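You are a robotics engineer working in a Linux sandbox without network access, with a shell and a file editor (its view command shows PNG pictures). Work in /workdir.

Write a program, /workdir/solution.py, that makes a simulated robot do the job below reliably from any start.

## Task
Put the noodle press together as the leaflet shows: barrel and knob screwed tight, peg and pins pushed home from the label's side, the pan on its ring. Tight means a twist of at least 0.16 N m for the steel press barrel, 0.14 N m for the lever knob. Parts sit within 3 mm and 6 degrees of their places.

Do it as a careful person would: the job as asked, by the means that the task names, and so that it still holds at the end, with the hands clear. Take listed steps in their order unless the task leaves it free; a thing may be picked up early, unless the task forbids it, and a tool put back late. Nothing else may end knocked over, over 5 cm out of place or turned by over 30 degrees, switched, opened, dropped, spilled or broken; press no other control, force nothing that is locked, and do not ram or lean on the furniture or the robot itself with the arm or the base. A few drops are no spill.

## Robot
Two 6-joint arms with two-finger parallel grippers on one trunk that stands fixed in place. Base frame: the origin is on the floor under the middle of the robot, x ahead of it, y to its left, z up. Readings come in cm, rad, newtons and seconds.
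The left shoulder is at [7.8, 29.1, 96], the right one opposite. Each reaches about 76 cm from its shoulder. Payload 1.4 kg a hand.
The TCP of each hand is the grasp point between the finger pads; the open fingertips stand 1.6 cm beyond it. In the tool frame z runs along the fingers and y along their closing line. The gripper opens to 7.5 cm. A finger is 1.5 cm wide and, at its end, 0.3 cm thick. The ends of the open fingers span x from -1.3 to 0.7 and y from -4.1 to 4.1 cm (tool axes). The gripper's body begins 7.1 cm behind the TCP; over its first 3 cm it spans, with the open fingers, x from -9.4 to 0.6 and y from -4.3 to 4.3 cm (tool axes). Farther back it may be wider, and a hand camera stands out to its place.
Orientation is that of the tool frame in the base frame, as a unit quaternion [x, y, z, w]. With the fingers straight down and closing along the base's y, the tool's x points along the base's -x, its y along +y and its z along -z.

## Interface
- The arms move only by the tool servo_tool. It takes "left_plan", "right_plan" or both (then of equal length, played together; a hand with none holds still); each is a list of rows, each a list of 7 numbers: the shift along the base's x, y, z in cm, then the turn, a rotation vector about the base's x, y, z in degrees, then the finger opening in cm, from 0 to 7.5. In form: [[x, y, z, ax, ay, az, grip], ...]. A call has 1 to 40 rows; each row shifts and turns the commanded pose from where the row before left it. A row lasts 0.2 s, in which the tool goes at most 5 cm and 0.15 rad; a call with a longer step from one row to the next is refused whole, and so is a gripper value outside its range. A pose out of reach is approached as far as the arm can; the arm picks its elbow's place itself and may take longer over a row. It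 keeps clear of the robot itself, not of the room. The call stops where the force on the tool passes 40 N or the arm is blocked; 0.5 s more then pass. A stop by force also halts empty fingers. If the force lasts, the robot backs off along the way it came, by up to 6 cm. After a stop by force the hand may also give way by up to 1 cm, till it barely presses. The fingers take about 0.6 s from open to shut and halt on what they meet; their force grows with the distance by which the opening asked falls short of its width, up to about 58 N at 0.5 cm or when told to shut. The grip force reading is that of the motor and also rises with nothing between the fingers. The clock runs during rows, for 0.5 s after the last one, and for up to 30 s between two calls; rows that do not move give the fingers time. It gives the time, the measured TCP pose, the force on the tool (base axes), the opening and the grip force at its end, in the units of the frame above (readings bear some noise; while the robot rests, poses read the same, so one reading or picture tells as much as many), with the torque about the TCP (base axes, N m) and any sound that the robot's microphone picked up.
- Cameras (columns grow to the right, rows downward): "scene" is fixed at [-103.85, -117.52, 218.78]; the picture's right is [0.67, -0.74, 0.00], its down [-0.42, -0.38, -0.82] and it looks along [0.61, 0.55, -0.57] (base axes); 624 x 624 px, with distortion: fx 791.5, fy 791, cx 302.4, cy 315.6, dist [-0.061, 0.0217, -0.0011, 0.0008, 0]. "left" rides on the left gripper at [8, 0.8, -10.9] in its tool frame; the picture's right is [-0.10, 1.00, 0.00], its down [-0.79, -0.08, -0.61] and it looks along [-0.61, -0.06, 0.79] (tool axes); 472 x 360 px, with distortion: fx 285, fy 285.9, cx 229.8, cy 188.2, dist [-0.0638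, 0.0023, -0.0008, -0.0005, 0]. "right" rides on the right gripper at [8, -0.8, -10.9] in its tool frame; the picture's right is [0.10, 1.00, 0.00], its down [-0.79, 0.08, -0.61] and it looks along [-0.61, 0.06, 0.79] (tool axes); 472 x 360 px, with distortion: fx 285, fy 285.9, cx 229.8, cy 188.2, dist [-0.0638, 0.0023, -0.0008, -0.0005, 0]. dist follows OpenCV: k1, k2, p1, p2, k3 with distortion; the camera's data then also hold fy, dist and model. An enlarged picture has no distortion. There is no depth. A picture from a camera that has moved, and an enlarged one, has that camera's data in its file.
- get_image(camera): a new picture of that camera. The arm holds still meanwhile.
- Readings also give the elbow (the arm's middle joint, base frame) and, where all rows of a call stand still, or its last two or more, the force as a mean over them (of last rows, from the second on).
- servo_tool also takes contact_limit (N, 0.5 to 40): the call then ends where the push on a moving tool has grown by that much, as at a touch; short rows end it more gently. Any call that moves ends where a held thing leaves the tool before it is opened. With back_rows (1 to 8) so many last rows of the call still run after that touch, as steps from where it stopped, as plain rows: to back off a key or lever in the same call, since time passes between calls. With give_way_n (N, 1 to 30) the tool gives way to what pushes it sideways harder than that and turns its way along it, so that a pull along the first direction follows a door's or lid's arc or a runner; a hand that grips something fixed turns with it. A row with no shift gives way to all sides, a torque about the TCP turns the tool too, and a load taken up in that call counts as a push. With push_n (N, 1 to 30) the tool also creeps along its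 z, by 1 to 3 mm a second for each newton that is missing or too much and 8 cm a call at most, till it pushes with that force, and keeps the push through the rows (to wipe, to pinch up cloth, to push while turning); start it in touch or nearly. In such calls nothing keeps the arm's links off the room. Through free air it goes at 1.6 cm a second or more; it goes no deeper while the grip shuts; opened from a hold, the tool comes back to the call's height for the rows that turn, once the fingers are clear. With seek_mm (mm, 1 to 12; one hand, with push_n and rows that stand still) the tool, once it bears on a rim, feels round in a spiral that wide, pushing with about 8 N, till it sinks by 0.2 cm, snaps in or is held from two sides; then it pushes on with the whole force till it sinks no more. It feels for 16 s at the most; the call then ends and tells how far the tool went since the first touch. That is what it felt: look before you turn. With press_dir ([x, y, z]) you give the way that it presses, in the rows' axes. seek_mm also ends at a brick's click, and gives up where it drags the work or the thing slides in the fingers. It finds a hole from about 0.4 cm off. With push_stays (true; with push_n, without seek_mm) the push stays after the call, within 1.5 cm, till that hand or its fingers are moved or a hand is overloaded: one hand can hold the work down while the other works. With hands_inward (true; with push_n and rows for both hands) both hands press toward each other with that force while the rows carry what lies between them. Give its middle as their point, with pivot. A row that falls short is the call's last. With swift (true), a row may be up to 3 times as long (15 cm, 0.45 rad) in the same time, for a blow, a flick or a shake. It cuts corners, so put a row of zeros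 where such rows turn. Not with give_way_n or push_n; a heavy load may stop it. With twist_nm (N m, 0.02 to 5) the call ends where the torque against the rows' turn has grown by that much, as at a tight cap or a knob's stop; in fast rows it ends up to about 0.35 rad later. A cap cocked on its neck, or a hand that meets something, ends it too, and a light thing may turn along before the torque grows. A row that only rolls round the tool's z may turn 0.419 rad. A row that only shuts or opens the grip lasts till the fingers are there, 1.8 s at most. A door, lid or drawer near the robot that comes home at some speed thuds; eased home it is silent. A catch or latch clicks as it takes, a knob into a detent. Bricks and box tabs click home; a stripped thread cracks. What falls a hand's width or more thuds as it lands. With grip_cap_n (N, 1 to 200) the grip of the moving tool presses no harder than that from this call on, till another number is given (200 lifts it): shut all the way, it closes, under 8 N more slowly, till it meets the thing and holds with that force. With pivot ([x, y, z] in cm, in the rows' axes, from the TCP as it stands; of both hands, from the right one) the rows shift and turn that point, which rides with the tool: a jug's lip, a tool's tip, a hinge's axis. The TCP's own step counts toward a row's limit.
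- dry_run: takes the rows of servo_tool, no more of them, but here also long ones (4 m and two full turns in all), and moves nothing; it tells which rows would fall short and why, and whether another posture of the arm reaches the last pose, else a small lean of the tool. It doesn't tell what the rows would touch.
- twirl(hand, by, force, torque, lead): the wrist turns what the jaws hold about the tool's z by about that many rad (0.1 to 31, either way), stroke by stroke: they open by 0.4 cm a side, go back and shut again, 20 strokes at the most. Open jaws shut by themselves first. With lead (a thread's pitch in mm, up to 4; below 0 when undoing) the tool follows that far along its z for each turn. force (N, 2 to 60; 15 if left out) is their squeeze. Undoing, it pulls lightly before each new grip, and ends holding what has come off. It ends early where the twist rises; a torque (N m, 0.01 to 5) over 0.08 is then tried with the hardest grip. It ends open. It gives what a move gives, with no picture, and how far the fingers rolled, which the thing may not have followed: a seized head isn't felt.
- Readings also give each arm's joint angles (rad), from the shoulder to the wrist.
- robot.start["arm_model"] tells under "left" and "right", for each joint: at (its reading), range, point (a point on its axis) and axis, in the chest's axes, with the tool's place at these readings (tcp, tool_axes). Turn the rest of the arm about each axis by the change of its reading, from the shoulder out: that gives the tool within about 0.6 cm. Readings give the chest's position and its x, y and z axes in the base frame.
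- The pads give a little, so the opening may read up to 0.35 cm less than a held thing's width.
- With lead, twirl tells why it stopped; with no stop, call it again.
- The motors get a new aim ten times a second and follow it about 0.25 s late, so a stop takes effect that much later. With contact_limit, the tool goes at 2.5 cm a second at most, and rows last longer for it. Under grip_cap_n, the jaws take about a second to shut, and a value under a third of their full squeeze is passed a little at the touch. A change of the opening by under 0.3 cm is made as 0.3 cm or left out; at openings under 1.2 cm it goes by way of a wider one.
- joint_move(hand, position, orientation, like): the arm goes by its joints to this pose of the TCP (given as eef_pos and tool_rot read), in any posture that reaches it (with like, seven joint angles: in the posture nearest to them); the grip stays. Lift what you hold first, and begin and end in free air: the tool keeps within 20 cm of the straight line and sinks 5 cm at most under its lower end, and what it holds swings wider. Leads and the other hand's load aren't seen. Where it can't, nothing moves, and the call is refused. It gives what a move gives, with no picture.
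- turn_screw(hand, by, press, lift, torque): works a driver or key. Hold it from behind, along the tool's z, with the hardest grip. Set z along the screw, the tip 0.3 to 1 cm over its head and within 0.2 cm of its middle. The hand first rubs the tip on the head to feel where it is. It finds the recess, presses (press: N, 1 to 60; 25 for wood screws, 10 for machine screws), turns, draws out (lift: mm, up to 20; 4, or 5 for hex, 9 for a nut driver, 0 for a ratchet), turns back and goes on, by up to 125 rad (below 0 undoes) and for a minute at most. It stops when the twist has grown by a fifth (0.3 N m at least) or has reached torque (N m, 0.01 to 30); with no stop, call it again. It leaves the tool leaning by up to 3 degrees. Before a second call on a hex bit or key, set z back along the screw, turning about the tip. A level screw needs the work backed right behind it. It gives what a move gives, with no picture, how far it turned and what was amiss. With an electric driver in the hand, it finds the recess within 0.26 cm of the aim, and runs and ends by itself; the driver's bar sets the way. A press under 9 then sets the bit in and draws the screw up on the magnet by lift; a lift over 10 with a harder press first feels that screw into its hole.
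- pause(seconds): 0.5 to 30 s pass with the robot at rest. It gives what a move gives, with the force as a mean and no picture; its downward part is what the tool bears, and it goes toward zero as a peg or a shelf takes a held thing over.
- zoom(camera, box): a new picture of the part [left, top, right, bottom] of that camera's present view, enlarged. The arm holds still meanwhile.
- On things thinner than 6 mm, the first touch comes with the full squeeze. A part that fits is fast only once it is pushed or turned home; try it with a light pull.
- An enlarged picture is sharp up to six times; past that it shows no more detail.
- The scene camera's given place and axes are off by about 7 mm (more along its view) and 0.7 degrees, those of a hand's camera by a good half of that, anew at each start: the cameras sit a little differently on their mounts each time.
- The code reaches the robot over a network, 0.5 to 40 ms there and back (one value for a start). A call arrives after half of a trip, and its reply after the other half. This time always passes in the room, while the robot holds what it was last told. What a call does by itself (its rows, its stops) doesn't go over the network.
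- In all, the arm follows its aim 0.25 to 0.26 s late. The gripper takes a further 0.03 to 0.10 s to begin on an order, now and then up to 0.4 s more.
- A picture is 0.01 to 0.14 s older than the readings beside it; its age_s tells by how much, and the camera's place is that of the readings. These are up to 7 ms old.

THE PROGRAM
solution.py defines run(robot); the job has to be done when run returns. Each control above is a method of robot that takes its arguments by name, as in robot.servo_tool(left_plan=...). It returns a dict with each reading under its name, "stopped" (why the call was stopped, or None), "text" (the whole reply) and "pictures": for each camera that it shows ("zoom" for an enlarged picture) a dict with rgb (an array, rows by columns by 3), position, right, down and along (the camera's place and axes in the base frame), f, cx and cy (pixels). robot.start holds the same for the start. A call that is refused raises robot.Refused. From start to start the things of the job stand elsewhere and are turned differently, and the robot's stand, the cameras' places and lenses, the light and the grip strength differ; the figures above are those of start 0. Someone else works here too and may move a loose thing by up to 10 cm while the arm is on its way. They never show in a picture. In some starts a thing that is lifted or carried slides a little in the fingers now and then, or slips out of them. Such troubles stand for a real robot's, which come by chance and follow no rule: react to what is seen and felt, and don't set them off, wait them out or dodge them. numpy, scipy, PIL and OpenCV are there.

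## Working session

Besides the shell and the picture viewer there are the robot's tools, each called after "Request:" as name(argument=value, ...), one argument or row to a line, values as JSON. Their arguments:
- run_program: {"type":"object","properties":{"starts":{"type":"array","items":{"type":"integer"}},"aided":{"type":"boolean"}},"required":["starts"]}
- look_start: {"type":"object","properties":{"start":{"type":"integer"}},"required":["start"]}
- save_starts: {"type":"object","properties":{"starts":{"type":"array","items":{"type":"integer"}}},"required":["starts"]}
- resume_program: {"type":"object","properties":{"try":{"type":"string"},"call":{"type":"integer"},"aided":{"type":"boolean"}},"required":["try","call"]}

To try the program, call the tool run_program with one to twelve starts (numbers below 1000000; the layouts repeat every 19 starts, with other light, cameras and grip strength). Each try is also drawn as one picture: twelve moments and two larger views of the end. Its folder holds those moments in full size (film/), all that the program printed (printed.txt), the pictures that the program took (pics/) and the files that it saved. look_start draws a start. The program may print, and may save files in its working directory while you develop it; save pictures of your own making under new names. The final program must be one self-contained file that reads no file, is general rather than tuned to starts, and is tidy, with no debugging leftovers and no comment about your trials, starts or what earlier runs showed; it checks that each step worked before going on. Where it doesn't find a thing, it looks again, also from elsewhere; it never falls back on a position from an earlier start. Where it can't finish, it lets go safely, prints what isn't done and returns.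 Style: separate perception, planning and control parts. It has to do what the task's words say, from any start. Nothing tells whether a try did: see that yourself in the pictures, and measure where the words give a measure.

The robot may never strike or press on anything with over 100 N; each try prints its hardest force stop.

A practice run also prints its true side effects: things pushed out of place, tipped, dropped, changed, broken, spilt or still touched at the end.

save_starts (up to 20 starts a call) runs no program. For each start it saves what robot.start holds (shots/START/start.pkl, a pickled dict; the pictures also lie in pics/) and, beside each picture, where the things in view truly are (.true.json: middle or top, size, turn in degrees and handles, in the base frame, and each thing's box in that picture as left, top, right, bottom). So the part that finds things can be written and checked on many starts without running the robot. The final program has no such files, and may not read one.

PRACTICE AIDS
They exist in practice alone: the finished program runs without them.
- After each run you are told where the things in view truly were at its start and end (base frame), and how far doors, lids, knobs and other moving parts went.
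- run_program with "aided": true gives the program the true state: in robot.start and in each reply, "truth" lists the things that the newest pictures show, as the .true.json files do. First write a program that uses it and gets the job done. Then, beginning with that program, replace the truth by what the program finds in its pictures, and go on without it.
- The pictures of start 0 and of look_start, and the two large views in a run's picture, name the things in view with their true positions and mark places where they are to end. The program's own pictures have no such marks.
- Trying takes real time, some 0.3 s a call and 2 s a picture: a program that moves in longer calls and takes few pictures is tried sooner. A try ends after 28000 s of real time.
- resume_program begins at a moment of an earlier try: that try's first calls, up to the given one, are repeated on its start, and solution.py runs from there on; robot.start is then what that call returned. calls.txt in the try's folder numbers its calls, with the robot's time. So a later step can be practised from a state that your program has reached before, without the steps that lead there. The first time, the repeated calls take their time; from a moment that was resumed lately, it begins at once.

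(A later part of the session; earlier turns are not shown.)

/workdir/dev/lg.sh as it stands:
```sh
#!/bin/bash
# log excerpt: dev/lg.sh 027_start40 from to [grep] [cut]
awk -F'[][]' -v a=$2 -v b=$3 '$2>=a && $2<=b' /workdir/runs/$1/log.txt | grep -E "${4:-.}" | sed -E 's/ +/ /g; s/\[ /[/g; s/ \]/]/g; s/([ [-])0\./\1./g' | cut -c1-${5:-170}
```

```bash
cd /workdir && wc -l src/* && ls runs | tail -20
```

```text
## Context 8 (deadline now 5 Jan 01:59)
Run 027 (12 starts 38..56, ~1 h real, 12k tokens of output): only 54 (and maybe 42) finished. Failures: 2nd upright not going in (38,39,45), peg blocked (39), knob falls at regrip (40,51,56), knob >20 strokes (42,54), pan 'off seat' loops (42,54), far head refind (44), die refind (55), pins drop (54,56), pin near trunk (49), pin/stand (46).
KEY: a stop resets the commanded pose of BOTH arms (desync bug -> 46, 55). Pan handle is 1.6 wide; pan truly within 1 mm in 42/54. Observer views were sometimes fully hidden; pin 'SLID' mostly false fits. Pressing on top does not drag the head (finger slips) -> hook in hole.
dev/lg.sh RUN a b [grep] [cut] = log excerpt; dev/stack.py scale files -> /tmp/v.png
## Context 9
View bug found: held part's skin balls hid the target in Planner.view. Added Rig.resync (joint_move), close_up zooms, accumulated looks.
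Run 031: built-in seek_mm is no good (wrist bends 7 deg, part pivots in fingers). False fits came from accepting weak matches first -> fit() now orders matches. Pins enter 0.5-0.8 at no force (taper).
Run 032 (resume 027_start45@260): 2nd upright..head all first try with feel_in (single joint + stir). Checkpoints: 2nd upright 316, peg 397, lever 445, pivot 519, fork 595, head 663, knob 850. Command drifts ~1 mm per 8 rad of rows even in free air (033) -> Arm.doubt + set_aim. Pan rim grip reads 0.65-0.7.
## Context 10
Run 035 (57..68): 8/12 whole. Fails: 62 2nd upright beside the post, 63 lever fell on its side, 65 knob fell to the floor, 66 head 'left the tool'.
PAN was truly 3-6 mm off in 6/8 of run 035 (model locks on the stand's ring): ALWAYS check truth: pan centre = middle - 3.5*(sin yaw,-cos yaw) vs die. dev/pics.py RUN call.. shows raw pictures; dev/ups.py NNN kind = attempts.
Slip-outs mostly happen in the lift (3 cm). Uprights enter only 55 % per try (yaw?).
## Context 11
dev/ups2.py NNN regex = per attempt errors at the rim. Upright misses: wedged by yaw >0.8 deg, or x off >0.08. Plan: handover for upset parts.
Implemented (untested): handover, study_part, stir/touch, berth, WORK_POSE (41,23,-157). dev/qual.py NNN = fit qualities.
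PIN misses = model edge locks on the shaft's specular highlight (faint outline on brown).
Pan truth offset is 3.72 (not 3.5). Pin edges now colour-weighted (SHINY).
   305 src/a_geometry.py
   127 src/b_kinematics.py
   412 src/c1_vision.py
   238 src/c2_finder.py
    81 src/d_room.py
   747 src/e_plan.py
   257 src/f_control.py
   812 src/g_job.py
  2979 total
030_start45
031_start45
032_start45
033_start45
034_start44
035_start57
035_start58
035_start59
035_start60
035_start61
035_start62
035_start63
035_start64
035_start65
035_start66
035_start67
035_start68
036_start67
037_start60
038_start63
```

```bash
cd /workdir && bash dev/lg.sh 038_start63 779 1010 '' 190 | head -150
```

```text
[779] measure [(0.66, 490), (0.73, 532), (0.77, 1134)] stand [.01 -.01 .07 . . -.] part [-.02 -.03 .03 .01 . -.] slack [-.11 -. -.03 . . .] guides [.01 -.03 .02]
[779] inspect lever .77 [-.02 -. .04] [.33 .04 -.11]
[779] CHECKPOINT lever real 1084 s
[779] fetch pivot pin left 2.42 [. .77 -.64]
[781] set_aim left [-9. 15. 2. -11. -12. -13.] [-7. 15. 2. -8. -10. -12.]
[782] refind pin .75 46 [.12 .51 -.08 .01]
[785] grip pin left 1.46 [-.09 -.04 -.1 -. . .]
[786] line up pivot pin .84
[792] SLID pin .6 .78 [.14 -.01 -.04 .02 .09 .02] down [.39 -.86 .33]
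[792] measure [(0.66, 603), (0.72, 929), (0.61, 249)] stand [.22 -.01 .03 -. -. -.] part [.04 .01 -.05 -.01 . -.01] slack [.04 .07 .09 -. -. -.] guides [. .03 -.01]
[803] measure [(0.64, 1220), (0.7, 1820), (0.63, 538)] stand [.04 -.03 -.01 -. -. -.] part [-.16 .05 . -. . .] slack [-.09 .05 .05 -. -. .] guides [-.01 .12 .04]
[808] measure [(0.65, 1218), (0.72, 1767), (0.62, 564)] stand [-.01 .01 .01 -. -. .] part [.09 . -.11 -.01 -.08 -.] slack [-.09 .05 .03 -. . .] guides [-.01 .12 .03]
[822] measure [(0.64, 1227), (0.73, 1774), (0.62, 558)] stand [-.02 .04 -. -. -. .] part [.01 -. .01 . -. -.] slack [-.06 .01 -.03 -. . .] guides [-.04 .12 .01]
[822] miss [-.03 .01 -.01] [-.17 .12 .18] line [.29 .96 -.] 3 .47
[823] feel -.27 .0 [.12 -5.87 -.31]
[824] feel -.04 -.0 [.21 -5.64 -.36]
[825] feel .05 .1 [.25 -5.55 -.36]
[826] feel .09 .26 [.26 -5.51 -.35]
[827] feel .33 .0 [.24 -5.27 -.24]
[828] feel .34 .18 [.24 -5.26 -.24]
[829] feel .51 .0 [.19 -5.09 -.18]
[833] measure [(0.65, 561), (0.72, 844), (0.6, 294)] stand [.03 -.09 -.01 -. -. -.] part [.13 -.01 .04 . .01 -.] slack [-.07 -.02 -.03 -. -. .] guides [.17 .15 .04]
[833] seen .34 [-.2 . -.32]
[833] inserted pivot pin False False short by 5.26
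[840] SLID pin .62 1.01 [-.27 .02 -.08 .03 .18 .02] down [.4 -.86 .32]
[840] measure [(0.64, 560), (0.74, 810), (0.63, 296)] stand [-.02 .08 -.03 -. -. .] part [-.01 . .01 -. . -.] slack [-. .04 .22 -. -. -.] guides [-.02 -.01 .02]
[846] measure [(0.65, 1072), (0.75, 1668), (0.59, 610)] stand [.01 -.03 -.03 -. -. -.] part [. -.01 .16 -.01 -.04 -.] slack [.02 .06 .18 -. -. .] guides [-.01 -.01 .03]
[854] measure [(0.61, 1099), (0.73, 1651), (0.6, 587)] stand [.05 -.06 -.03 -. -. .] part [-.04 .01 .05 . .01 .] slack [-.08 .07 .14 -. -. .] guides [-.02 -.01 .04]
[854] miss [.06 -.02 .01] [.56 .14 -.22] line [.29 .96 -.] 2 .97
[855] feel -.15 -.0 [-.19 -5.75 .]
[856] feel -.03 .08 [-.25 -5.63 .07]
[857] feel .25 .0 [-.15 -5.35 .08]
[858] feel .26 .18 [-.14 -5.34 .07]
[859] feel .28 .37 [-.19 -5.32 .02]
[860] stirred .28 [-.21 -5.32 -.04]
[864] measure [(0.68, 559), (0.74, 791), (0.61, 315)] stand [-.06 -. -.02 -. -. -.] part [.06 -.01 -.06 . .01 -.] slack [-.03 .06 .17 -. -. .] guides [-.01 .14 .04]
[864] seen .07 [-.29 . -.07]
[864] inserted pivot pin False False short by 5.53
[871] hold pin .54 .55 [-.01 . .02 -.05 -.05 -.03] down [.45 -.86 .23]
[871] measure [(0.67, 569), (0.71, 941), (0.63, 313)] stand [-.04 .15 -.05 -. . -.] part [-. -.01 -.02 .02 .02 .01] slack [.05 .03 .27 .01 -. .01] guides [-. .13 .05]
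[877] measure [(0.6, 1123), (0.7, 1863), (0.63, 621)] stand [.04 .03 -.03 . -. .01] part [-. -. -. . . .] slack [-.07 .13 .14 -. . .] guides [-.05 .11 .06]
[883] miss [-.02 .01 .06] [-.67 -.6 .97] line [.29 .96 .] 1 1.01
[884] feel -.12 -.0 [-.15 -5.72 -.05]
[885] feel -.02 .1 [-.11 -5.62 -.06]
[886] feel .15 .0 [-.06 -5.45 -.05]
[887] feel .17 .18 [-.05 -5.43 -.06]
[888] feel .19 .36 [-.16 -5.41 -.15]
[889] stirred .18 [-.34 -5.42 -.02]
[893] measure [(0.68, 570), (0.71, 935), (0.62, 302)] stand [-.03 -.16 -.03 -. . -.] part [. -.02 . . .01 .] slack [-.09 .07 .17 . . .] guides [-.01 .14 .04]
[893] seen .08 [-.38 -. -.01]
[893] inserted pivot pin False False short by 5.52
[900] SLID pin .53 1.23 [.11 .01 -.04 .01 -.18 .01] down [.42 -.88 .25]
[902] TROUBLE the pin has shifted in the fingers
[903] line up pivot pin .8
[905] set_aim left [4. 18. 17. -29. 8. 15.] [4. 17. 11. -21. 10. 10.]
[907] set_aim right [10. -31. 27. -32. 12. 12.] [11. -31. 22. -26. 12. 8.]
[911] hold pin .68 .14 [.03 .02 -.02 -.01 .01 -.01] down [.66 -.49 .56]
[911] measure [(0.65, 536), (0.77, 681), (0.69, 262)] stand [-.05 -.04 .04 -. -. .] part [-.01 . .02 -. . -.] slack [.05 .05 -.06 . -. .] guides [-.03 -.01 .02]
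[920] measure [(0.65, 1035), (0.76, 1367), (0.68, 574)] stand [-.05 .01 .05 -. -. -.] part [.01 -.02 -.02 . . -.] slack [.01 .17 .02 . -. .] guides [-.03 -.01 .02]
[920] miss [-.02 .01 -.01] [-.65 .05 .16] line [.29 .96 -.] 1 .51
[921] feel -.28 .0 [.09 -5.88 -.21]
[922] feel -.21 .13 [.1 -5.81 -.21]
[923] feel .05 .0 [.24 -5.55 -.28]
[924] feel .2 .05 [.28 -5.4 -.33]
[925] feel .2 .25 [.28 -5.4 -.41]
[926] feel .22 .43 [.28 -5.38 -.42]
[930] measure [(0.65, 519), (0.76, 658), (0.71, 307)] stand [.03 -.11 .07 -. . -.] part [-.03 .01 .01 . -. .] slack [-.02 .08 -.05 . -.01 .] guides [. .12 .03]
[930] seen -.01 [.33 . -.39]
[930] inserted pivot pin False False short by 5.61
[937] SLID pin .52 .87 [-.16 -.03 .23 -.02 .12 -.02] down [.68 -.46 .57]
[937] measure [(0.64, 562), (0.71, 514), (0.65, 263)] stand [-. .1 .01 -. . .] part [.06 -. -.11 -.03 . -.02] slack [.07 .07 .05 -. -.01 .] guides [-.02 .12 .02]
[945] measure [(0.66, 1116), (0.71, 1065), (0.65, 561)] stand [-.03 .06 .03 -. . .] part [.03 . -.04 -. . -.] slack [.1 .07 .04 . -. .] guides [-.02 .12 .03]
[945] miss [. -. .02] [.18 -.6 .25] line [.29 .96 -.] 1 .41
[946] feel -.17 -.0 [-.08 -5.77 -.01]
[947] feel -.03 .06 [-.08 -5.63 -.01]
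[948] feel .13 .0 [.06 -5.47 .03]
[949] feel .15 .18 [.06 -5.45 .06]
[950] feel .17 .36 [.06 -5.43 .07]
[951] stirred .23 [-.04 -5.37 .08]
[955] measure [(0.68, 553), (0.76, 692), (0.64, 286)] stand [.01 -.16 .04 -. . .] part [-.01 -.02 -.01 . . -.] slack [-.01 .03 -.05 . -. .] guides [-.02 .12 .03]
[955] seen .08 [-.06 . .07]
[955] inserted pivot pin False False short by 5.52
[962] hold pin .55 .21 [-.04 .02 .09 .01 .02 .01] down [.71 -.5 .49]
[962] measure [(0.65, 530), (0.78, 849), (0.64, 310)] stand [-.01 .12 . -. . -.] part [.02 .01 -.04 -.01 -.02 -.] slack [.04 .11 .05 -. -. .] guides [-.01 -.01 .02]
[967] measure [(0.65, 1077), (0.78, 1965), (0.63, 618)] stand [.03 .01 .02 -. -. .01] part [.03 . -.04 -. . -.] slack [-.03 .1 .01 . . .] guides [-.03 -.01 .02]
[968] miss [.04 -.01 .05] [.07 .5 .64] line [.29 .96 -.] 1 .84
[969] feel -.15 -.0 [.02 -5.75 -.08]
[970] feel .0 .0 [.06 -5.6 -.09]
[971] feel .24 -.0 [.15 -5.36 -.09]
[972] feel .32 .12 [.19 -5.28 -.07]
[973] feel .31 .32 [.19 -5.29 -.06]
[974] stirred .34 [.02 -5.26 .1]
[978] measure [(0.66, 557), (0.79, 979), (0.64, 322)] stand [-. -.1 .03 -. -. -.] part [.02 .01 .01 . . .] slack [-.09 .03 -.04 . . .] guides [-.02 .14 .03]
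[978] seen .07 [-.04 -. .04]
[978] inserted pivot pin False False short by 5.53
[985] hold pin .59 .63 [.02 -.01 .01 . -.09 .] down [.73 -.47 .49]
[985] measure [(0.65, 611), (0.73, 820), (0.65, 315)] stand [-.01 .12 .01 -. -. -.] part [.09 . -.12 .03 -.03 .03] slack [.11 .1 .11 . -. .01] guides [-.02 .12 .02]
[992] measure [(0.62, 1218), (0.69, 1573), (0.66, 623)] stand [.06 -.01 .02 . -. .] part [.01 .01 -. . -.01 .] slack [-.07 .13 .12 . . .] guides [-.06 .09 .01]
[992] miss [-.04 .01 .03] [-.14 -.83 .32] line [.3 .95 .] 1 .75
[993] feel -.36 .12 [-.17 -5.96 .02]
[994] feel -.06 .0 [-.21 -5.66 .09]
[995] feel -.05 .19 [-.24 -5.65 .09]
[996] feel .21 .0 [-.18 -5.39 .13]
[997] feel .39 .0 [-.1 -5.21 .09]
[998] feel .51 .08 [-.08 -5.09 .1]
[1002] measure [(0.66, 604), (0.72, 730), (0.7, 290)] stand [-.07 -.14 .07 -. . -.] part [-.02 -.01 -.02 . . .] slack [-.01 .13 -.01 .01 -. .] guides [-.04 .11 .02]
[1002] seen .42 [-.06 . .1]
[1005] backer [(0.66, 94), (0.0, 0), (0.0, 0), (0.0, 0), (0.51, 349), (0.79, 174), (0.0, 0), (0.77, 49)] [-.12 .1 -.19 -. -.01 -.] [.87 -.5 . -. . 1. -.5 -.87 .]
[1009] drive .0 .0 at [-.06 -5.08 .11] [-.32 .07 .54] F [-2.63 -3.3 .12] back [. .31 -.18] F [10.15 4.44 .97]
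[1010] drive 2.0 .0 at [-.07 -4.99 -.06] [-.14 -.27 .67] F [1.58 -4.93 3.42] back [.38 -.13 -.18] F [9.24 5.23 2.47]
```

```bash
cd /workdir && cat src/g_job.py
```

```text
# ======================================================================================
# The job
# ======================================================================================

WEIGHTS = {"die": 2.2, "barrel": 2.2, "pan": 1.5, "upright": 0.6, "lever": 0.6, "plunger": 0.5}
TIGHT = 0.38
GRIPPED = ("peg", "pin", "plunger")
PLAY = {"upright": spread6(0.03, (0.6, 0.6, 0.5)), "plunger": spread6(0.04, (0.3, 0.3, 2.5)),
        "lever": spread6((0.15, 0.06, 0.04), (0.5, 0.2, 0.4))}
SEATED_SPREAD = {"peg": spread6((0.05, 0.8, 0.05), 0.5), "pin": spread6((0.08, 0.8, 0.08), 0.8),
                 "pan": spread6((0.3, 0.3, 0.02), (0.1, 0.1, 3))}


def say(*words):
    print(*words)


class Job:
    def __init__(self, robot):
        self.rig, self.room = Rig(robot), Room()
        self.arms = self.rig.arms
        self.planner = Planner(self.room, self.arms)
        self.done, self.sights, self.focus, self.fast = [], [], None, False

    # ---- moving about

    def go(self, arm, q):
        other = self.rig.other(arm)
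        if not arm.held and arm.width > arm.grip + 1:
            self.rig.set_grip(arm, arm.grip)
        try:
            corners = self.planner.path(arm, q, other.joints())
        except Stuck:
            if np.abs(other.joints() - PARKED).max() < 0.1:
                raise
            self.park(other)
            corners = self.planner.path(arm, q, other.joints())
        self.rig.travel(arm, corners)

    def park(self, arm):
        if np.abs(arm.joints() - PARKED).max() > 0.1:
            self.rig.travel(arm, self.planner.path(arm, PARKED, self.rig.other(arm).joints()))

    def rise(self, arm):
        """Bring the hand above all that may stand on the bench, by the way that it has most room on."""
        tool, lid = arm.tool(), Space(arm, [(UNSEEN, np.eye(4), 0.0)], None, arm.width)
        if lid.gaps(arm.joints()) > 1.0:
            return
        known = self.planner.space(arm, arm.width, other=self.rig.other(arm).joints(), load=True, unseen=False)
        q = arm.joints() + self.planner.random.normal(size=(3000, 6)) * (0.15, 0.4, 0.4, 0.5, 0.3, 0.3)
        q = q[known.room(q) > 0.1]
        q = q[np.minimum(lid.gaps(q), known.gaps(q)) > 1.5]
        costs = norm((arm.calibration.forward(q) - tool)[:, :2, 3]) + 4 * norm(q - arm.joints())
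        for goal in q[np.argsort(costs)[:40]]:
            gaps = known.gaps(straight(arm.joints(), goal))
            if gaps.min() > min(gaps[0] - 0.1, FREE):
                return self.rig.travel(arm, [arm.joints(), goal])
        self.rig.travel(arm, find_path(known, arm.joints(), q[costs.argmin()] if len(q) else PARKED))

    def begin_way(self, arm, way):
        """Go to the first pose of a way, with the other arm clear of all of it."""
        other, q = self.rig.other(arm), arm.calibration.inverse(way)
        if np.isnan(q).any():
            raise Stuck("out of the %s arm's reach" % arm.hand)
        space = self.planner.space(arm, 7.5, self.room.bodies, other.joints(), load=True)
        if space.gaps(q, bench=False).min() < 2.0:
            self.park(other)
        self.go(arm, q[0])

    # ---- looking

    def survey(self, count, area=REACH_AREA):
        """Pictures of an area of the bench, taken from above all that may stand on it."""
        pictures = []
        for arm in self.arms.values():
            points = area[SIDE[arm.hand] * (area[:, 1] - 14) > -10 - 20 * (len(area) < 500)]
            if len(points) and not arm.held:
                self.park(self.rig.other(arm))
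                arm.grip = 0.0
                for q in self.planner.survey(arm, at_height(points[::len(points) // 250 + 1], BENCH), count):
                    self.go(arm, q)
                    pictures.append(self.rig.picture(arm.hand))
        return pictures

    def study_stand(self, pose, count=6):
        """Pictures of the stand from many postures of each arm."""
        pictures = []
        for arm in list(self.arms.values())[::-1]:
            self.park(self.rig.other(arm))
            shun = []
            for along in np.resize([-5.0, 0.0, 5.0], count):
                self.go(arm, self.planner.view(arm, apply(pose, [(along, 0, 10)]), (22, 45), shun[-2:], lowest=25, roam=True))
                pictures.append(self.rig.picture(arm.hand))
                shun.append(pictures[-1].pose()[:3, 2])
        return pictures

    def study_part(self, body):
        """Pictures and close-ups of a part from up to three sides, to tell how it lies."""
        arm = min(self.arms.values(), key=lambda a: norm(arm_base(a.hand) - body.middle()) + 100 * bool(a.held))
        pictures, near = [], 14 + body.shape.radius
        with contextlib.suppress(Stuck):
            while len(pictures) < 6:
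                shun = [p.pose()[:3, 2] for p in pictures[::2]]
                self.go(arm, self.planner.view(arm, body.middle()[None], (near, near + 22), shun, [body], lowest=30))
                pictures.append(self.rig.picture(arm.hand))
                pictures.append(self.rig.close_up(pictures[-1], body.middle(), 12 + 2 * body.shape.radius))
        return pictures

    def take_stock(self):
        """Calibrate the arms on the stand, then find the bench and all things on it."""
        room = self.room
        for _ in range(3):
            overview = self.survey(9)
            guesses = rough_stands(overview)
            if not guesses:
                continue
            closer = self.study_stand(guesses[0])
            stand, agreement = calibrate(closer, rough_stands(closer) + guesses)
            say("calibrated", agreement)
            if agreement.min() > 0.4 and agreement.mean() > 0.58:
                break
        else:
            raise Stuck("the stand can't be made out")
        if any(m.count > 100 and m.quality < 0.3 for m in adjust(closer + overview, [stand])):
            say("survey anew")
            overview = self.survey(9)
        pictures = closer + overview
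        room.stand, room.bodies = stand, [stand]
        room.map_bench(Finder(pictures, [stand]).bench())
        room.seek(pictures, upset=False)
        adjust(pictures, room.bodies)

    def search(self):
        """Look for missing things: first around their last places, then all over the bench."""
        room = self.room
        for count in (3, 4, 9, 9):
            if not room.missing or room.stand is None:
                return
            say("search", room.missing, count)
            for arm in self.arms.values():
                self.rise(arm)
            area = REACH_AREA
            if room.last_seen and count < 9:
                area = area[norm(area[:, None] - np.array(room.last_seen)[:, :2]).min(1) < 5 * count]
            pictures = self.survey(count, area)
            room.check(pictures)
            for body in room.seek(pictures, upset=True):
                if body.kind not in FIXTURES:
                    closer = self.study_part(body)
                    room.lose(body)
                    room.seek(closer + pictures, upset=True)
            say("found", [(b.kind, place_of(b.pose()), b.pose()[2, 2].round(2)) for b in room.bodies[-2:]])
        if "stand" in room.missing:
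            raise Stuck("can't find the stand")
        say("GIVEN UP", room.missing)
        room.missing, room.last_seen = [], []

    def refind(self, body, pictures, spread=0.6, angle=4.0):
        """Fit a thing on the bench anew; tells how far it was off, in cm."""
        before, fits = body.pose(), []
        for widen in (1, 2.5, 4):
            stand_on_bench(body, before, on_top(spread * widen, angle * widen, lean=0.5))
            quality, count = fit(pictures, [body], self.room.bodies)[body]
            say("refind", body.kind, round(quality, 2), count, body.error.value[[0, 1, 2, 5]])
            fits.append((quality * (count > 25) - 0.025 * (widen - 1), body.pose()))
            if fits[-1][0] > 0.6:
                break
        quality, pose = max(fits, key=lambda f: f[0])
        is_there = quality > 0.5 - 0.03 * self.planner.unrest
        stand_on_bench(body, pose if is_there else before, on_top(spread, angle))
        if not is_there:
            self.room.lose(body)
        self.room.check(pictures)
        if self.room.missing:
            raise Stuck("the %s is not where it was" % self.room.missing[0])
        return norm(apply(body.pose(), body.shape.skin) - apply(before, body.shape.skin)).max()

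    # ---- taking and putting down

    def close_on(self, transfer):
        """From before a thing, go in and shut the fingers on it."""
        arm, body = transfer.arm, transfer.body
        tool, before = body.pose() @ transfer.grasp, arm.grip
        self.rig.glide(arm, backed(tool, 2.5))
        self.rig.glide(arm, tool, pace=0.8)
        self.rig.settle(arm, tool, within=0.16, angle=2.0, along=0.13, tries=3)
        self.rig.set_grip(arm, 0.0)
        say("grip", body.kind, arm.hand, arm.width, pose_error(arm.tool(), tool))
        if not max(transfer.width - 0.55, 0.3 * transfer.width) < arm.width < transfer.width + 0.3:
            self.rig.set_grip(arm, before)
            self.rig.glide(arm, backed(tool, 5.0))
            raise Stuck("missed the " + body.kind)

    def grip(self, transfer):
        arm, body = transfer.arm, transfer.body
        arm.grip = opening(transfer.width)
        self.begin_way(arm, bench_ways(body.pose() @ transfer.grasp)[:3])
        if self.refind(body, [self.rig.picture(arm.hand)]) > 1.5:
            raise Stuck("the %s has moved" % body.kind)
        self.close_on(transfer)

    def take_up(self, transfer):
        arm, body = transfer.arm, transfer.body
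        off = untwist(inv(arm.tool()) @ body.pose() @ transfer.grasp) * (1, 0, 1, 0, 1, 0)
        body.put(twist(off), HELD_SPREAD, inv(transfer.grasp), arm)
        arm.held, arm.weight, arm.held_width = body, WEIGHTS.get(body.kind, 0.2), transfer.width

    def pick(self, transfer):
        self.grip(transfer)
        self.take_up(transfer)
        self.rig.glide(transfer.arm, moved(transfer.arm.tool(), 3.5 * Z), pace=0.9)

    def check_hold(self, arm, pictures):
        """See how the part sits in the fingers; tells how far it has slid, in cm."""
        body = arm.held
        before = body.local()
        quality = fit_held(pictures, body, self.room.bodies)
        slid = norm(apply(body.local(), body.shape.skin) - apply(before, body.shape.skin)).max()
        say("hold" if slid < 0.7 else "SLID", body.kind, quality, slid, untwist(body.local() @ inv(before)), "down", -arm.tool()[2, :3])
        return slid

    def let_go(self, arm, room=2.2, back=5.5):
        self.rig.relax(arm)
        arm.held = None
        self.rig.set_grip(arm, min(arm.width + room, 7.5))
        self.rig.glide(arm, backed(arm.tool(), back))

    def put_down(self, arm, spot):
        body = arm.held
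        self.begin_way(arm, bench_ways(spot @ inv(body.local()))[::-1])
        self.check_hold(arm, [self.rig.picture(arm.hand)])
        tool, foot = spot @ inv(body.local()), apply(body.local(), np.zeros(3))
        self.rig.glide(arm, moved(tool, 0.6 * Z))
        self.rig.settle(arm, moved(tool, 0.6 * Z), foot, within=0.4, angle=0.8, along=0.2, tries=3)
        self.rig.glide(arm, moved(arm.tool(), (tool[2, 3] - arm.tool()[2, 3] - 0.25) * Z), pace=0.3, free=False)
        stand_on_bench(body, moved(spot, np.r_[(arm.tool() - tool)[:2, 3], 0]), on_top(0.3, 3))
        self.let_go(arm)
        self.refind(body, [self.rig.picture(arm.hand)])

    def put_away(self, arm):
        body = arm.held
        for rest in rest_poses(body.kind):
            transfer = self.planner.relay(body, rest, self.next_step(body), place_of(self.room.stand.pose())[None])
            if transfer:
                return self.put_down(arm, transfer.spot)
        raise Stuck("no place for the " + body.kind)

    def hand_over(self, give, take):
        """Right an upset part by passing it from one hand to the other."""
        giver, taker, body = give.arm, take.arm, give.body
        self.pick(give)
        self.park(taker)
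        self.go(giver, giver.calibration.inverse(give.spot @ give.grasp))
        self.check_hold(giver, [self.rig.picture(giver.hand)])
        taker.grip = opening(take.width)
        self.go(taker, taker.calibration.inverse(backed(body.pose() @ take.grasp, 5.5)))
        if self.check_hold(giver, [self.rig.picture(hand) for hand in HANDS]) < 1.2:
            self.close_on(take)
            self.take_up(take)
            self.let_go(giver, 1.2)
        holder = body.carrier
        self.park(self.rig.other(holder))
        self.put_away(holder)

    def next_step(self, body):
        return next(s for s in STEPS if s.kind == body.kind and s.name not in self.room.seated)

    def pull_nearer(self, body, arm, way, touch):
        arm.grip = 0.0
        self.begin_way(arm, way)
        before = body.middle()
        if self.refind(body, [self.rig.picture(arm.hand)]) > 1.5:
            raise Stuck("the %s has moved" % body.kind)
        way = moved(way, body.middle() - before)
        pull = (way[3] - way[1])[:3, 3]
        self.rig.glide(arm, moved(way[1], 0.6 * Z), pace=0.8)
        self.rig.settle(arm, moved(way[1], 0.6 * Z), touch, within=0.25, angle=3.0, along=0.3, tries=3)
        for tool, force in ((way[1], -3.5 * Z), (way[3], -3.5 * Z + 1.5 * unit(pull))):
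            self.rig.press({arm: (self.rig.line(arm, [moved(tool, -0.2 * Z)], 0.6), arm.wrench(force, touch))})
            say("pull", body.kind, arm.hand, pose_error(tool, arm.tool(), touch)[:3], arm.force)
        stand_on_bench(body, moved(body.pose(), pull), on_top(1.0, 10))
        self.rig.relax(arm)
        self.rig.glide(arm, moved(arm.tool(), 4 * Z))
        self.refind(body, [self.rig.picture(arm.hand)], 1.0, 10)

    def relay(self, body, keep_out, waiting=()):
        """Put a part elsewhere on the bench, upright if it can be; else move one that hems it in, or pull it nearer."""
        rests = rest_poses(body.kind)[:1] + halfway_poses(body.kind, body.pose())
        for leeway in (0.0, 0.35, 0.7):
            for rest in rests:
                transfer = self.planner.relay(body, rest, self.next_step(body), keep_out, waiting, leeway)
                if transfer:
                    say("relay", body.kind, transfer.arm.hand, place_of(transfer.spot), transfer.cost, leeway)
                    self.pick(transfer)
                    return self.put_down(transfer.arm, transfer.spot)
                transfers = rest is rests[0] and body.is_upset() and self.planner.handover(body, leeway)
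                if transfers:
                    say("handover", body.kind, transfers[0].arm.hand, transfers[0].spot[:3, 3], [t.grasp[:3, 2:].T.ravel() for t in transfers])
                    return self.hand_over(*transfers)
            if leeway == 0.35:
                blockers = [b for b in self.planner.blockers(body) if b not in waiting]
                if blockers:
                    return self.relay(blockers[0], keep_out, (*waiting, body))
                slide = self.planner.slide(body)
< truncated lines 307-540 >
...ror(goal, arm.tool(), tip)[:3]))
        return short < 0.35 and (short > -0.45 or not step.firm)

    def back_up(self, arm, step):
        """Bring the other hand's fingertips to the far face of the press; gives its pose and their point."""
        other, stand, inward = self.rig.other(arm), self.room.stand, self.inward(step)
        tool, touch = self.planner.backing(other, step, arm.calibration.inverse(self.way(arm, step)[0][1:]))
        other.grip = BACKINGS[step.name][1]
        self.go(other, other.calibration.inverse(moved(tool, 4.0 * inward)))
        self.rig.glide(other, moved(tool, 1.5 * inward), pace=0.8)
        other.stance.slack.spread = spread6(0.3, 0.4)
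        seen = fit([self.rig.picture(other.hand)], [stand, *self.room.seated.values()], self.room.bodies, [other.stance.slack], fixed=True)
        say("backer", [(round(q, 2), n) for q, n in seen.values()], other.stance.slack.value, (inv(stand.pose()) @ tool)[:3, :3].T.ravel())
        tool = tool @ inv(twist(other.stance.slack.value))
        self.rig.glide(other, moved(tool, 0.3 * inward), pace=0.5)
        self.rig.settle(other, moved(tool, 0.2 * inward), touch, within=0.25, angle=2.0, axis=inward, along=0.15, tries=3)
        return tool, touch

    def drive(self, arm, step):
        """Push a peg or pin in while the other hand pushes back; tells whether it is seen to be home."""
        (*_, goal), tip = self.way(arm, step)
        other, inward, short = self.rig.other(arm), self.inward(step), self.shortfall(arm, step)
        tool, touch = self.back_up(arm, step)
        force, balance, sliding = 0.0, 0.0, 0.0
        try:
            for _ in range(60):
                before, target = short, moved(goal, -max(short - 0.5, -0.3) * inward)
                self.rig.press({arm: (self.rig.line(arm, [target], 0.3), arm.wrench(force * inward, tip)),
                                other: (other.joints()[None], other.wrench(-max(force + balance, 0) * inward, touch))})
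                miss = pose_error(arm.tool(), goal, tip)[:3]
                yielded = pose_error(tool, other.tool(), touch)[:3] @ inward
                short = miss @ inward + max(yielded, 0) * (force > 3)
                say("drive", force, balance, "at", in_stand(self, -miss), in_stand(self, pose_error(goal, arm.tool())[3:]) / DEG, "F", in_stand(self, arm.force),
                    "back", in_stand(self, pose_error(tool, other.tool(), touch)[:3]), "F", in_stand(self, other.force))
                balance = np.clip(balance + 4 * (yielded - np.clip(yielded, -0.35, 0.15)) * (force > 0), -3, 5)
                stalled = before - short < 0.2
                if stalled and force >= (max(sliding + 6, 12) if short < 0.25 else 28):
                    break
                if norm(np.cross(miss, inward)) > 0.8 or yielded > 1.2:
                    break
                force, sliding = force + 2.0 * stalled, force if short > 0.5 else sliding
        finally:
            self.rig.relax(arm, other)
            self.rig.glide(other, moved(other.tool(), 4.0 * inward), free=False)
        self.look_anew(arm, step, step.seat[:3, 3] - 0.3 * step.inward)
        return self.shortfall(arm, step) < 0.17

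    def is_caught(self, arm):
        """Whether the held part withstands a light shove to either side."""
        places, along = [], self.room.stand.pose()[:3, 0]
        self.rig.relax(arm)
        for target in [moved(arm.tool(), d * along) for d in (0.9, -0.9, 0.0)]:
            self.rig.glide(arm, target, pace=0.5, free=False)
            places.append(arm.tool()[:3, 3] @ along)
        say("caught?", places[0] - places[1])
        return places[0] - places[1] < 0.9

    def screw(self, arm, step):
        """Turn the part on stroke by stroke till it withstands the tightening torque; tells whether the thread took."""
        body, goal = arm.held, self.way(arm, step)[0][-1]
        seat, grasp, down = goal @ body.local(), inv(body.local()), np.r_[-3 * Z, 0, 0, 0]
        self.park(self.rig.other(arm))
        back, on = self.planner.roll_range(arm, goal, arm.held_width + 1.6, [body])
        say("range", back, on)

        def rolled():
            return wrap(yaw_of(goal) - yaw_of(arm.tool()) - (back + on) / 2) + (back + on) / 2

        def arc(start, end, pace, height):
            angles = np.linspace(start, end, int(abs(end - start) / pace) + 2)
            return arm.calibration.inverse(np.array([moved(seat @ turn(Z, -a) @ grasp, height * Z) for a in angles]))

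        def stroke(angles, **stops):
            """Turn on through some angles; tells whether the torque has come."""
            height = max((arm.tool() - goal)[2, 3], 0)
            for start, end in zip(angles, angles[1:]):
                self.rig.press({arm: (arc(start, end, 0.05, height)[1:], down)}, **stops)
                say('stroke at', pose_error(goal, arm.tool())[:3], 'roll %.3f' % rolled(), 'F', arm.force, 'T', arm.torque, 'w', arm.width)
                if norm((arm.tool() - goal)[:2, 3]) > 1.0:
                    raise Stuck("the fingers walk off")
                if arm.torque[2] > TIGHT:
                    return True
            return False

        def resists():
            """Turn on as far as the wrist goes; where the robot stops for torque, try again slowly."""
            for _ in range(8):
                if rolled() > on - 0.15 or stroke(rolled() + 0.04 * np.arange(4)):
                    break
                with contextlib.suppress(Halted):
                    stroke(np.linspace(rolled(), on, 2 + int((on - rolled()) / 1.9)), twist_nm=0.2)
            return arm.torque[2] > TIGHT or rolled() < on - 0.15

        def regrip(angle):
            self.rig.relax(arm)
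            self.rig.set_grip(arm, arm.held_width + 1.6)
            self.rig.follow({arm: arc(rolled(), angle, 0.12, 0.3)}, free=False)
            self.rig.set_aim(arm, arm.aim)
            self.rig.set_grip(arm, 0.0)
            if not arm.holds():
                raise Stuck("the %s has left the fingers" % body.kind)

        arm.weight = 0.0
        for count in range(int(60 / max(on - back, 1.0))):
            tightens = resists()
            if not count and not ((arm.tool() - goal)[2, 3] > (-0.3 if self.fast else 0.15) and self.is_caught(arm)):
                return False
            self.fast = True
            if tightens:
                regrip(max(back, rolled() - 0.6))
                if stroke(rolled() + 0.035 * np.arange(8)):
                    self.rig.relax(arm)
                    self.rig.settle(arm, seat @ turn(Z, -rolled()) @ grasp, within=0.08, angle=3.0, along=1.0, spin=20.0, tries=5)
                    say("centred", in_stand(self, pose_error(seat @ turn(Z, -rolled()) @ grasp, arm.tool())[:3]), arm.torque)
                    return True
            regrip(back)
        raise Stuck("the %s does not tighten" % body.kind)

    def look_anew(self, arm, step, point=None):
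        """After a touch, measure the held part afresh and from a new side."""
        self.watch(arm, step, point)
        self.sights = []
        self.look(arm, self.rig.other(arm))
        if point is None and self.check_hold(arm, self.sights) > 1.2:
            raise Stuck("the %s has shifted in the fingers" % step.kind)
        self.measure(arm, step, arm.held, HELD_SPREAD)

    def enter(self, arm, step):
        """Take the held part through one stage of its way, with new aims as long as it stays on the rim."""
        finish = self.screw if step.kind in SCREWED else self.drive if step.kind in DRIVEN else self.push_in
        for attempt in range(8):
            inward = self.inward(step)
            if not self.fast:
                self.aim(arm, step, np.cross(inward, self.planner.random.normal(size=3)) * 0.015 * attempt)
            passed = self.fast or self.feel_in(arm, step)
            home = passed and finish(arm, step)
            say("inserted", step.name, passed, home, "short by", self.shortfall(arm, step))
            self.fast = passed and step.kind in GRIPPED and self.shortfall(arm, step) < step.depth - 1.2
            if home or self.fast and attempt > 1 and self.shortfall(arm, step) < 1.2:
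                return
            if not self.fast:
                self.rig.relax(arm)
                out = step.depth + step.hover + 0.2 - self.shortfall(arm, step)
                self.rig.glide(arm, moved(arm.tool(), -out * inward), pace=0.4, free=False)
                if step.kind in SCREWED:
                    self.line_up(arm, step)
                else:
                    self.look_anew(arm, step)
        raise Stuck("the %s does not go in" % step.name)

    def set_on(self, arm, step):
        """Lower a part that only rests on its place, with a look at each height; one that is down is just slid."""
        is_down = norm(pose_error(arm.tool(), self.way(arm, step)[0][-1])[:3]) < 1.5
        for height in (0.0,) if is_down else (0.7, 0.2, 0.0):
            (*_, goal), tip = self.way(arm, step)
            self.rig.glide(arm, moved(goal, height * Z), pace=0.6, free=height > 0)
            self.rig.settle(arm, moved(goal, height * Z), tip, within=0.06 + 0.2 * height, angle=1.3, along=0.2)
            say("set on", height, in_stand(self, pose_error(goal, arm.tool(), tip)[:3]))
            if height:
                self.look(arm, self.rig.other(arm))
                self.measure(arm, step, arm.held, 0.5 * HELD_SPREAD)

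    def insert(self, arm, step):
        """Take the held part to its seat and let go. On trouble, draw it out again unless it is fast."""
        try:
            if len(step.stages) > 1 and self.shortfall(arm, step.stages[0]) > 0.3:
                self.enter(arm, step.stages[0])
                self.watch(arm, step)
            (self.set_on if step.kind == "pan" else self.enter)(arm, step)
        except (Stuck, self.rig.robot.Refused):
            self.rig.relax(*self.arms.values())
            if arm.held is None:
                raise
            if arm.holds() and not self.fast and (step.kind not in GRIPPED or self.shortfall(arm, step) > step.depth - 1.5):
                self.rig.glide(arm, *self.room.stand.pose() @ step.route[1::-1] @ inv(arm.held.local()), free=False)
            else:
                self.release(arm, step)
            raise
        self.release(arm, step)

    def release(self, arm, step):
        short = np.clip(self.shortfall(arm, step), 0, step.depth) * (step.kind not in SCREWED)
        arm.held.put(moved(step.seat, -short * step.inward), spread6(0.3, 3), carrier=self.room.stand)
        self.room.seated[step.name] = arm.held
        self.let_go(arm, step.opening, 4.0)

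    def inspect(self, arm, step):
        """Look at a part in the press, if need be from several sides; gives how far it is off its seat, in cm."""
        body, looks, self.sights = self.room.seated[step.name], [], []
        believed = body.local()
        for attempt in range(3):
            if attempt or step.kind in SCREWED + DRIVEN + ("pan",):
                self.watch(arm, step, apply(believed, np.zeros(3) if step.kind in DRIVEN else body.shape.middle))
            body.put(believed, SEATED_SPREAD.get(step.kind, spread6(0.3, 3)), carrier=self.room.stand)
            self.look(*[self.rig.other(arm)] if attempt else self.arms.values())
            quality = self.measure(arm, step, body, body.error.spread * (1 + (attempt and not looks)))
            turned = untwist(inv(step.seat) @ body.local())[3:] * (1, step.kind not in DRIVEN, step.kind not in SCREWED)
            middle = apply(body.local(), step.middle) - apply(step.seat, step.middle)
            say("inspect", step.name, quality, middle, turned / DEG)
            if quality > 0.35:
                looks.append((max(norm(middle), norm(turned) / (18 * DEG)), body.local()))
                if looks[-1][0] < step.tolerance or len(looks) == 2:
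                    break
        if not looks:
            del self.room.seated[step.name]
            self.room.lose(body)
            raise Stuck("the %s is not in the press" % step.name)
        off, pose = min(looks, key=lambda look: look[0])
        body.put(pose, spread6(0.1, 1), carrier=self.room.stand)
        return off

    def retake(self, step):
        """Grip a part again that is in the press."""
        body = self.room.seated[step.name]
        transfer = self.planner.mending(body, step)
        arm = transfer.arm
        arm.grip = transfer.width + step.opening
        self.begin_way(arm, backed(body.pose() @ transfer.grasp, 4.0)[None])
        self.watch(arm, step, apply(body.local(), body.shape.middle))
        self.inspect(arm, step)
        self.close_on(transfer)
        self.take_up(transfer)
        del self.room.seated[step.name]
        return arm

    def install(self, step):
        """One try at a step; a part that is left off its seat is taken again on the next."""
        mending = step.name in self.room.seated
        if mending:
            arm = self.retake(step)
        else:
            arm = next((a for a in self.arms.values() if a.held), None)
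            if arm and (arm.held.kind != step.kind or self.planner.unrest % 1.5 == 1):
                arm = self.put_away(arm)
            arm = arm or self.fetch(step)
            self.line_up(arm, step)
        self.fast = mending and (step.kind in GRIPPED and self.shortfall(arm, step) < step.depth - 0.7 or step.kind in SCREWED)
        self.insert(arm, step)
        if self.inspect(arm, step) > step.tolerance + 0.1 * mending * self.planner.unrest:
            raise Stuck("the %s is off its seat" % step.name)
        self.room.seated[step.name].put(step.seat, PLAY.get(step.kind, spread6(0.04, 0.3)), carrier=self.room.stand)
        self.done.append(step)

    # ---- the whole job

    def recover(self):
        """Press on nothing any more, and notice what has left the fingers."""
        self.rig.relax(*self.arms.values())
        for arm in self.arms.values():
            if arm.held and not arm.holds():
                self.room.lose(arm.held)
                arm.held = None

    def persist(self, action, *arguments, tries=10):
        """Try something again and again, less choosy each time, and find what has gone missing in between."""
        for attempt in range(tries):
            self.planner.unrest = 0.5 * attempt
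            try:
                if attempt:
                    self.recover()
                self.search()
                return action(*arguments)
            except (Stuck, self.rig.robot.Refused) as trouble:
                say("TROUBLE", trouble)
                if attempt == tries - 1:
                    raise

    def stand_back(self):
        """Put down what is still held, and take both hands away from the work."""
        for arm in self.arms.values():
            for action in (lambda: arm.held and self.put_away(arm), lambda: self.park(arm)):
                with contextlib.suppress(Stuck, self.rig.robot.Refused):
                    self.persist(action, tries=3)
```

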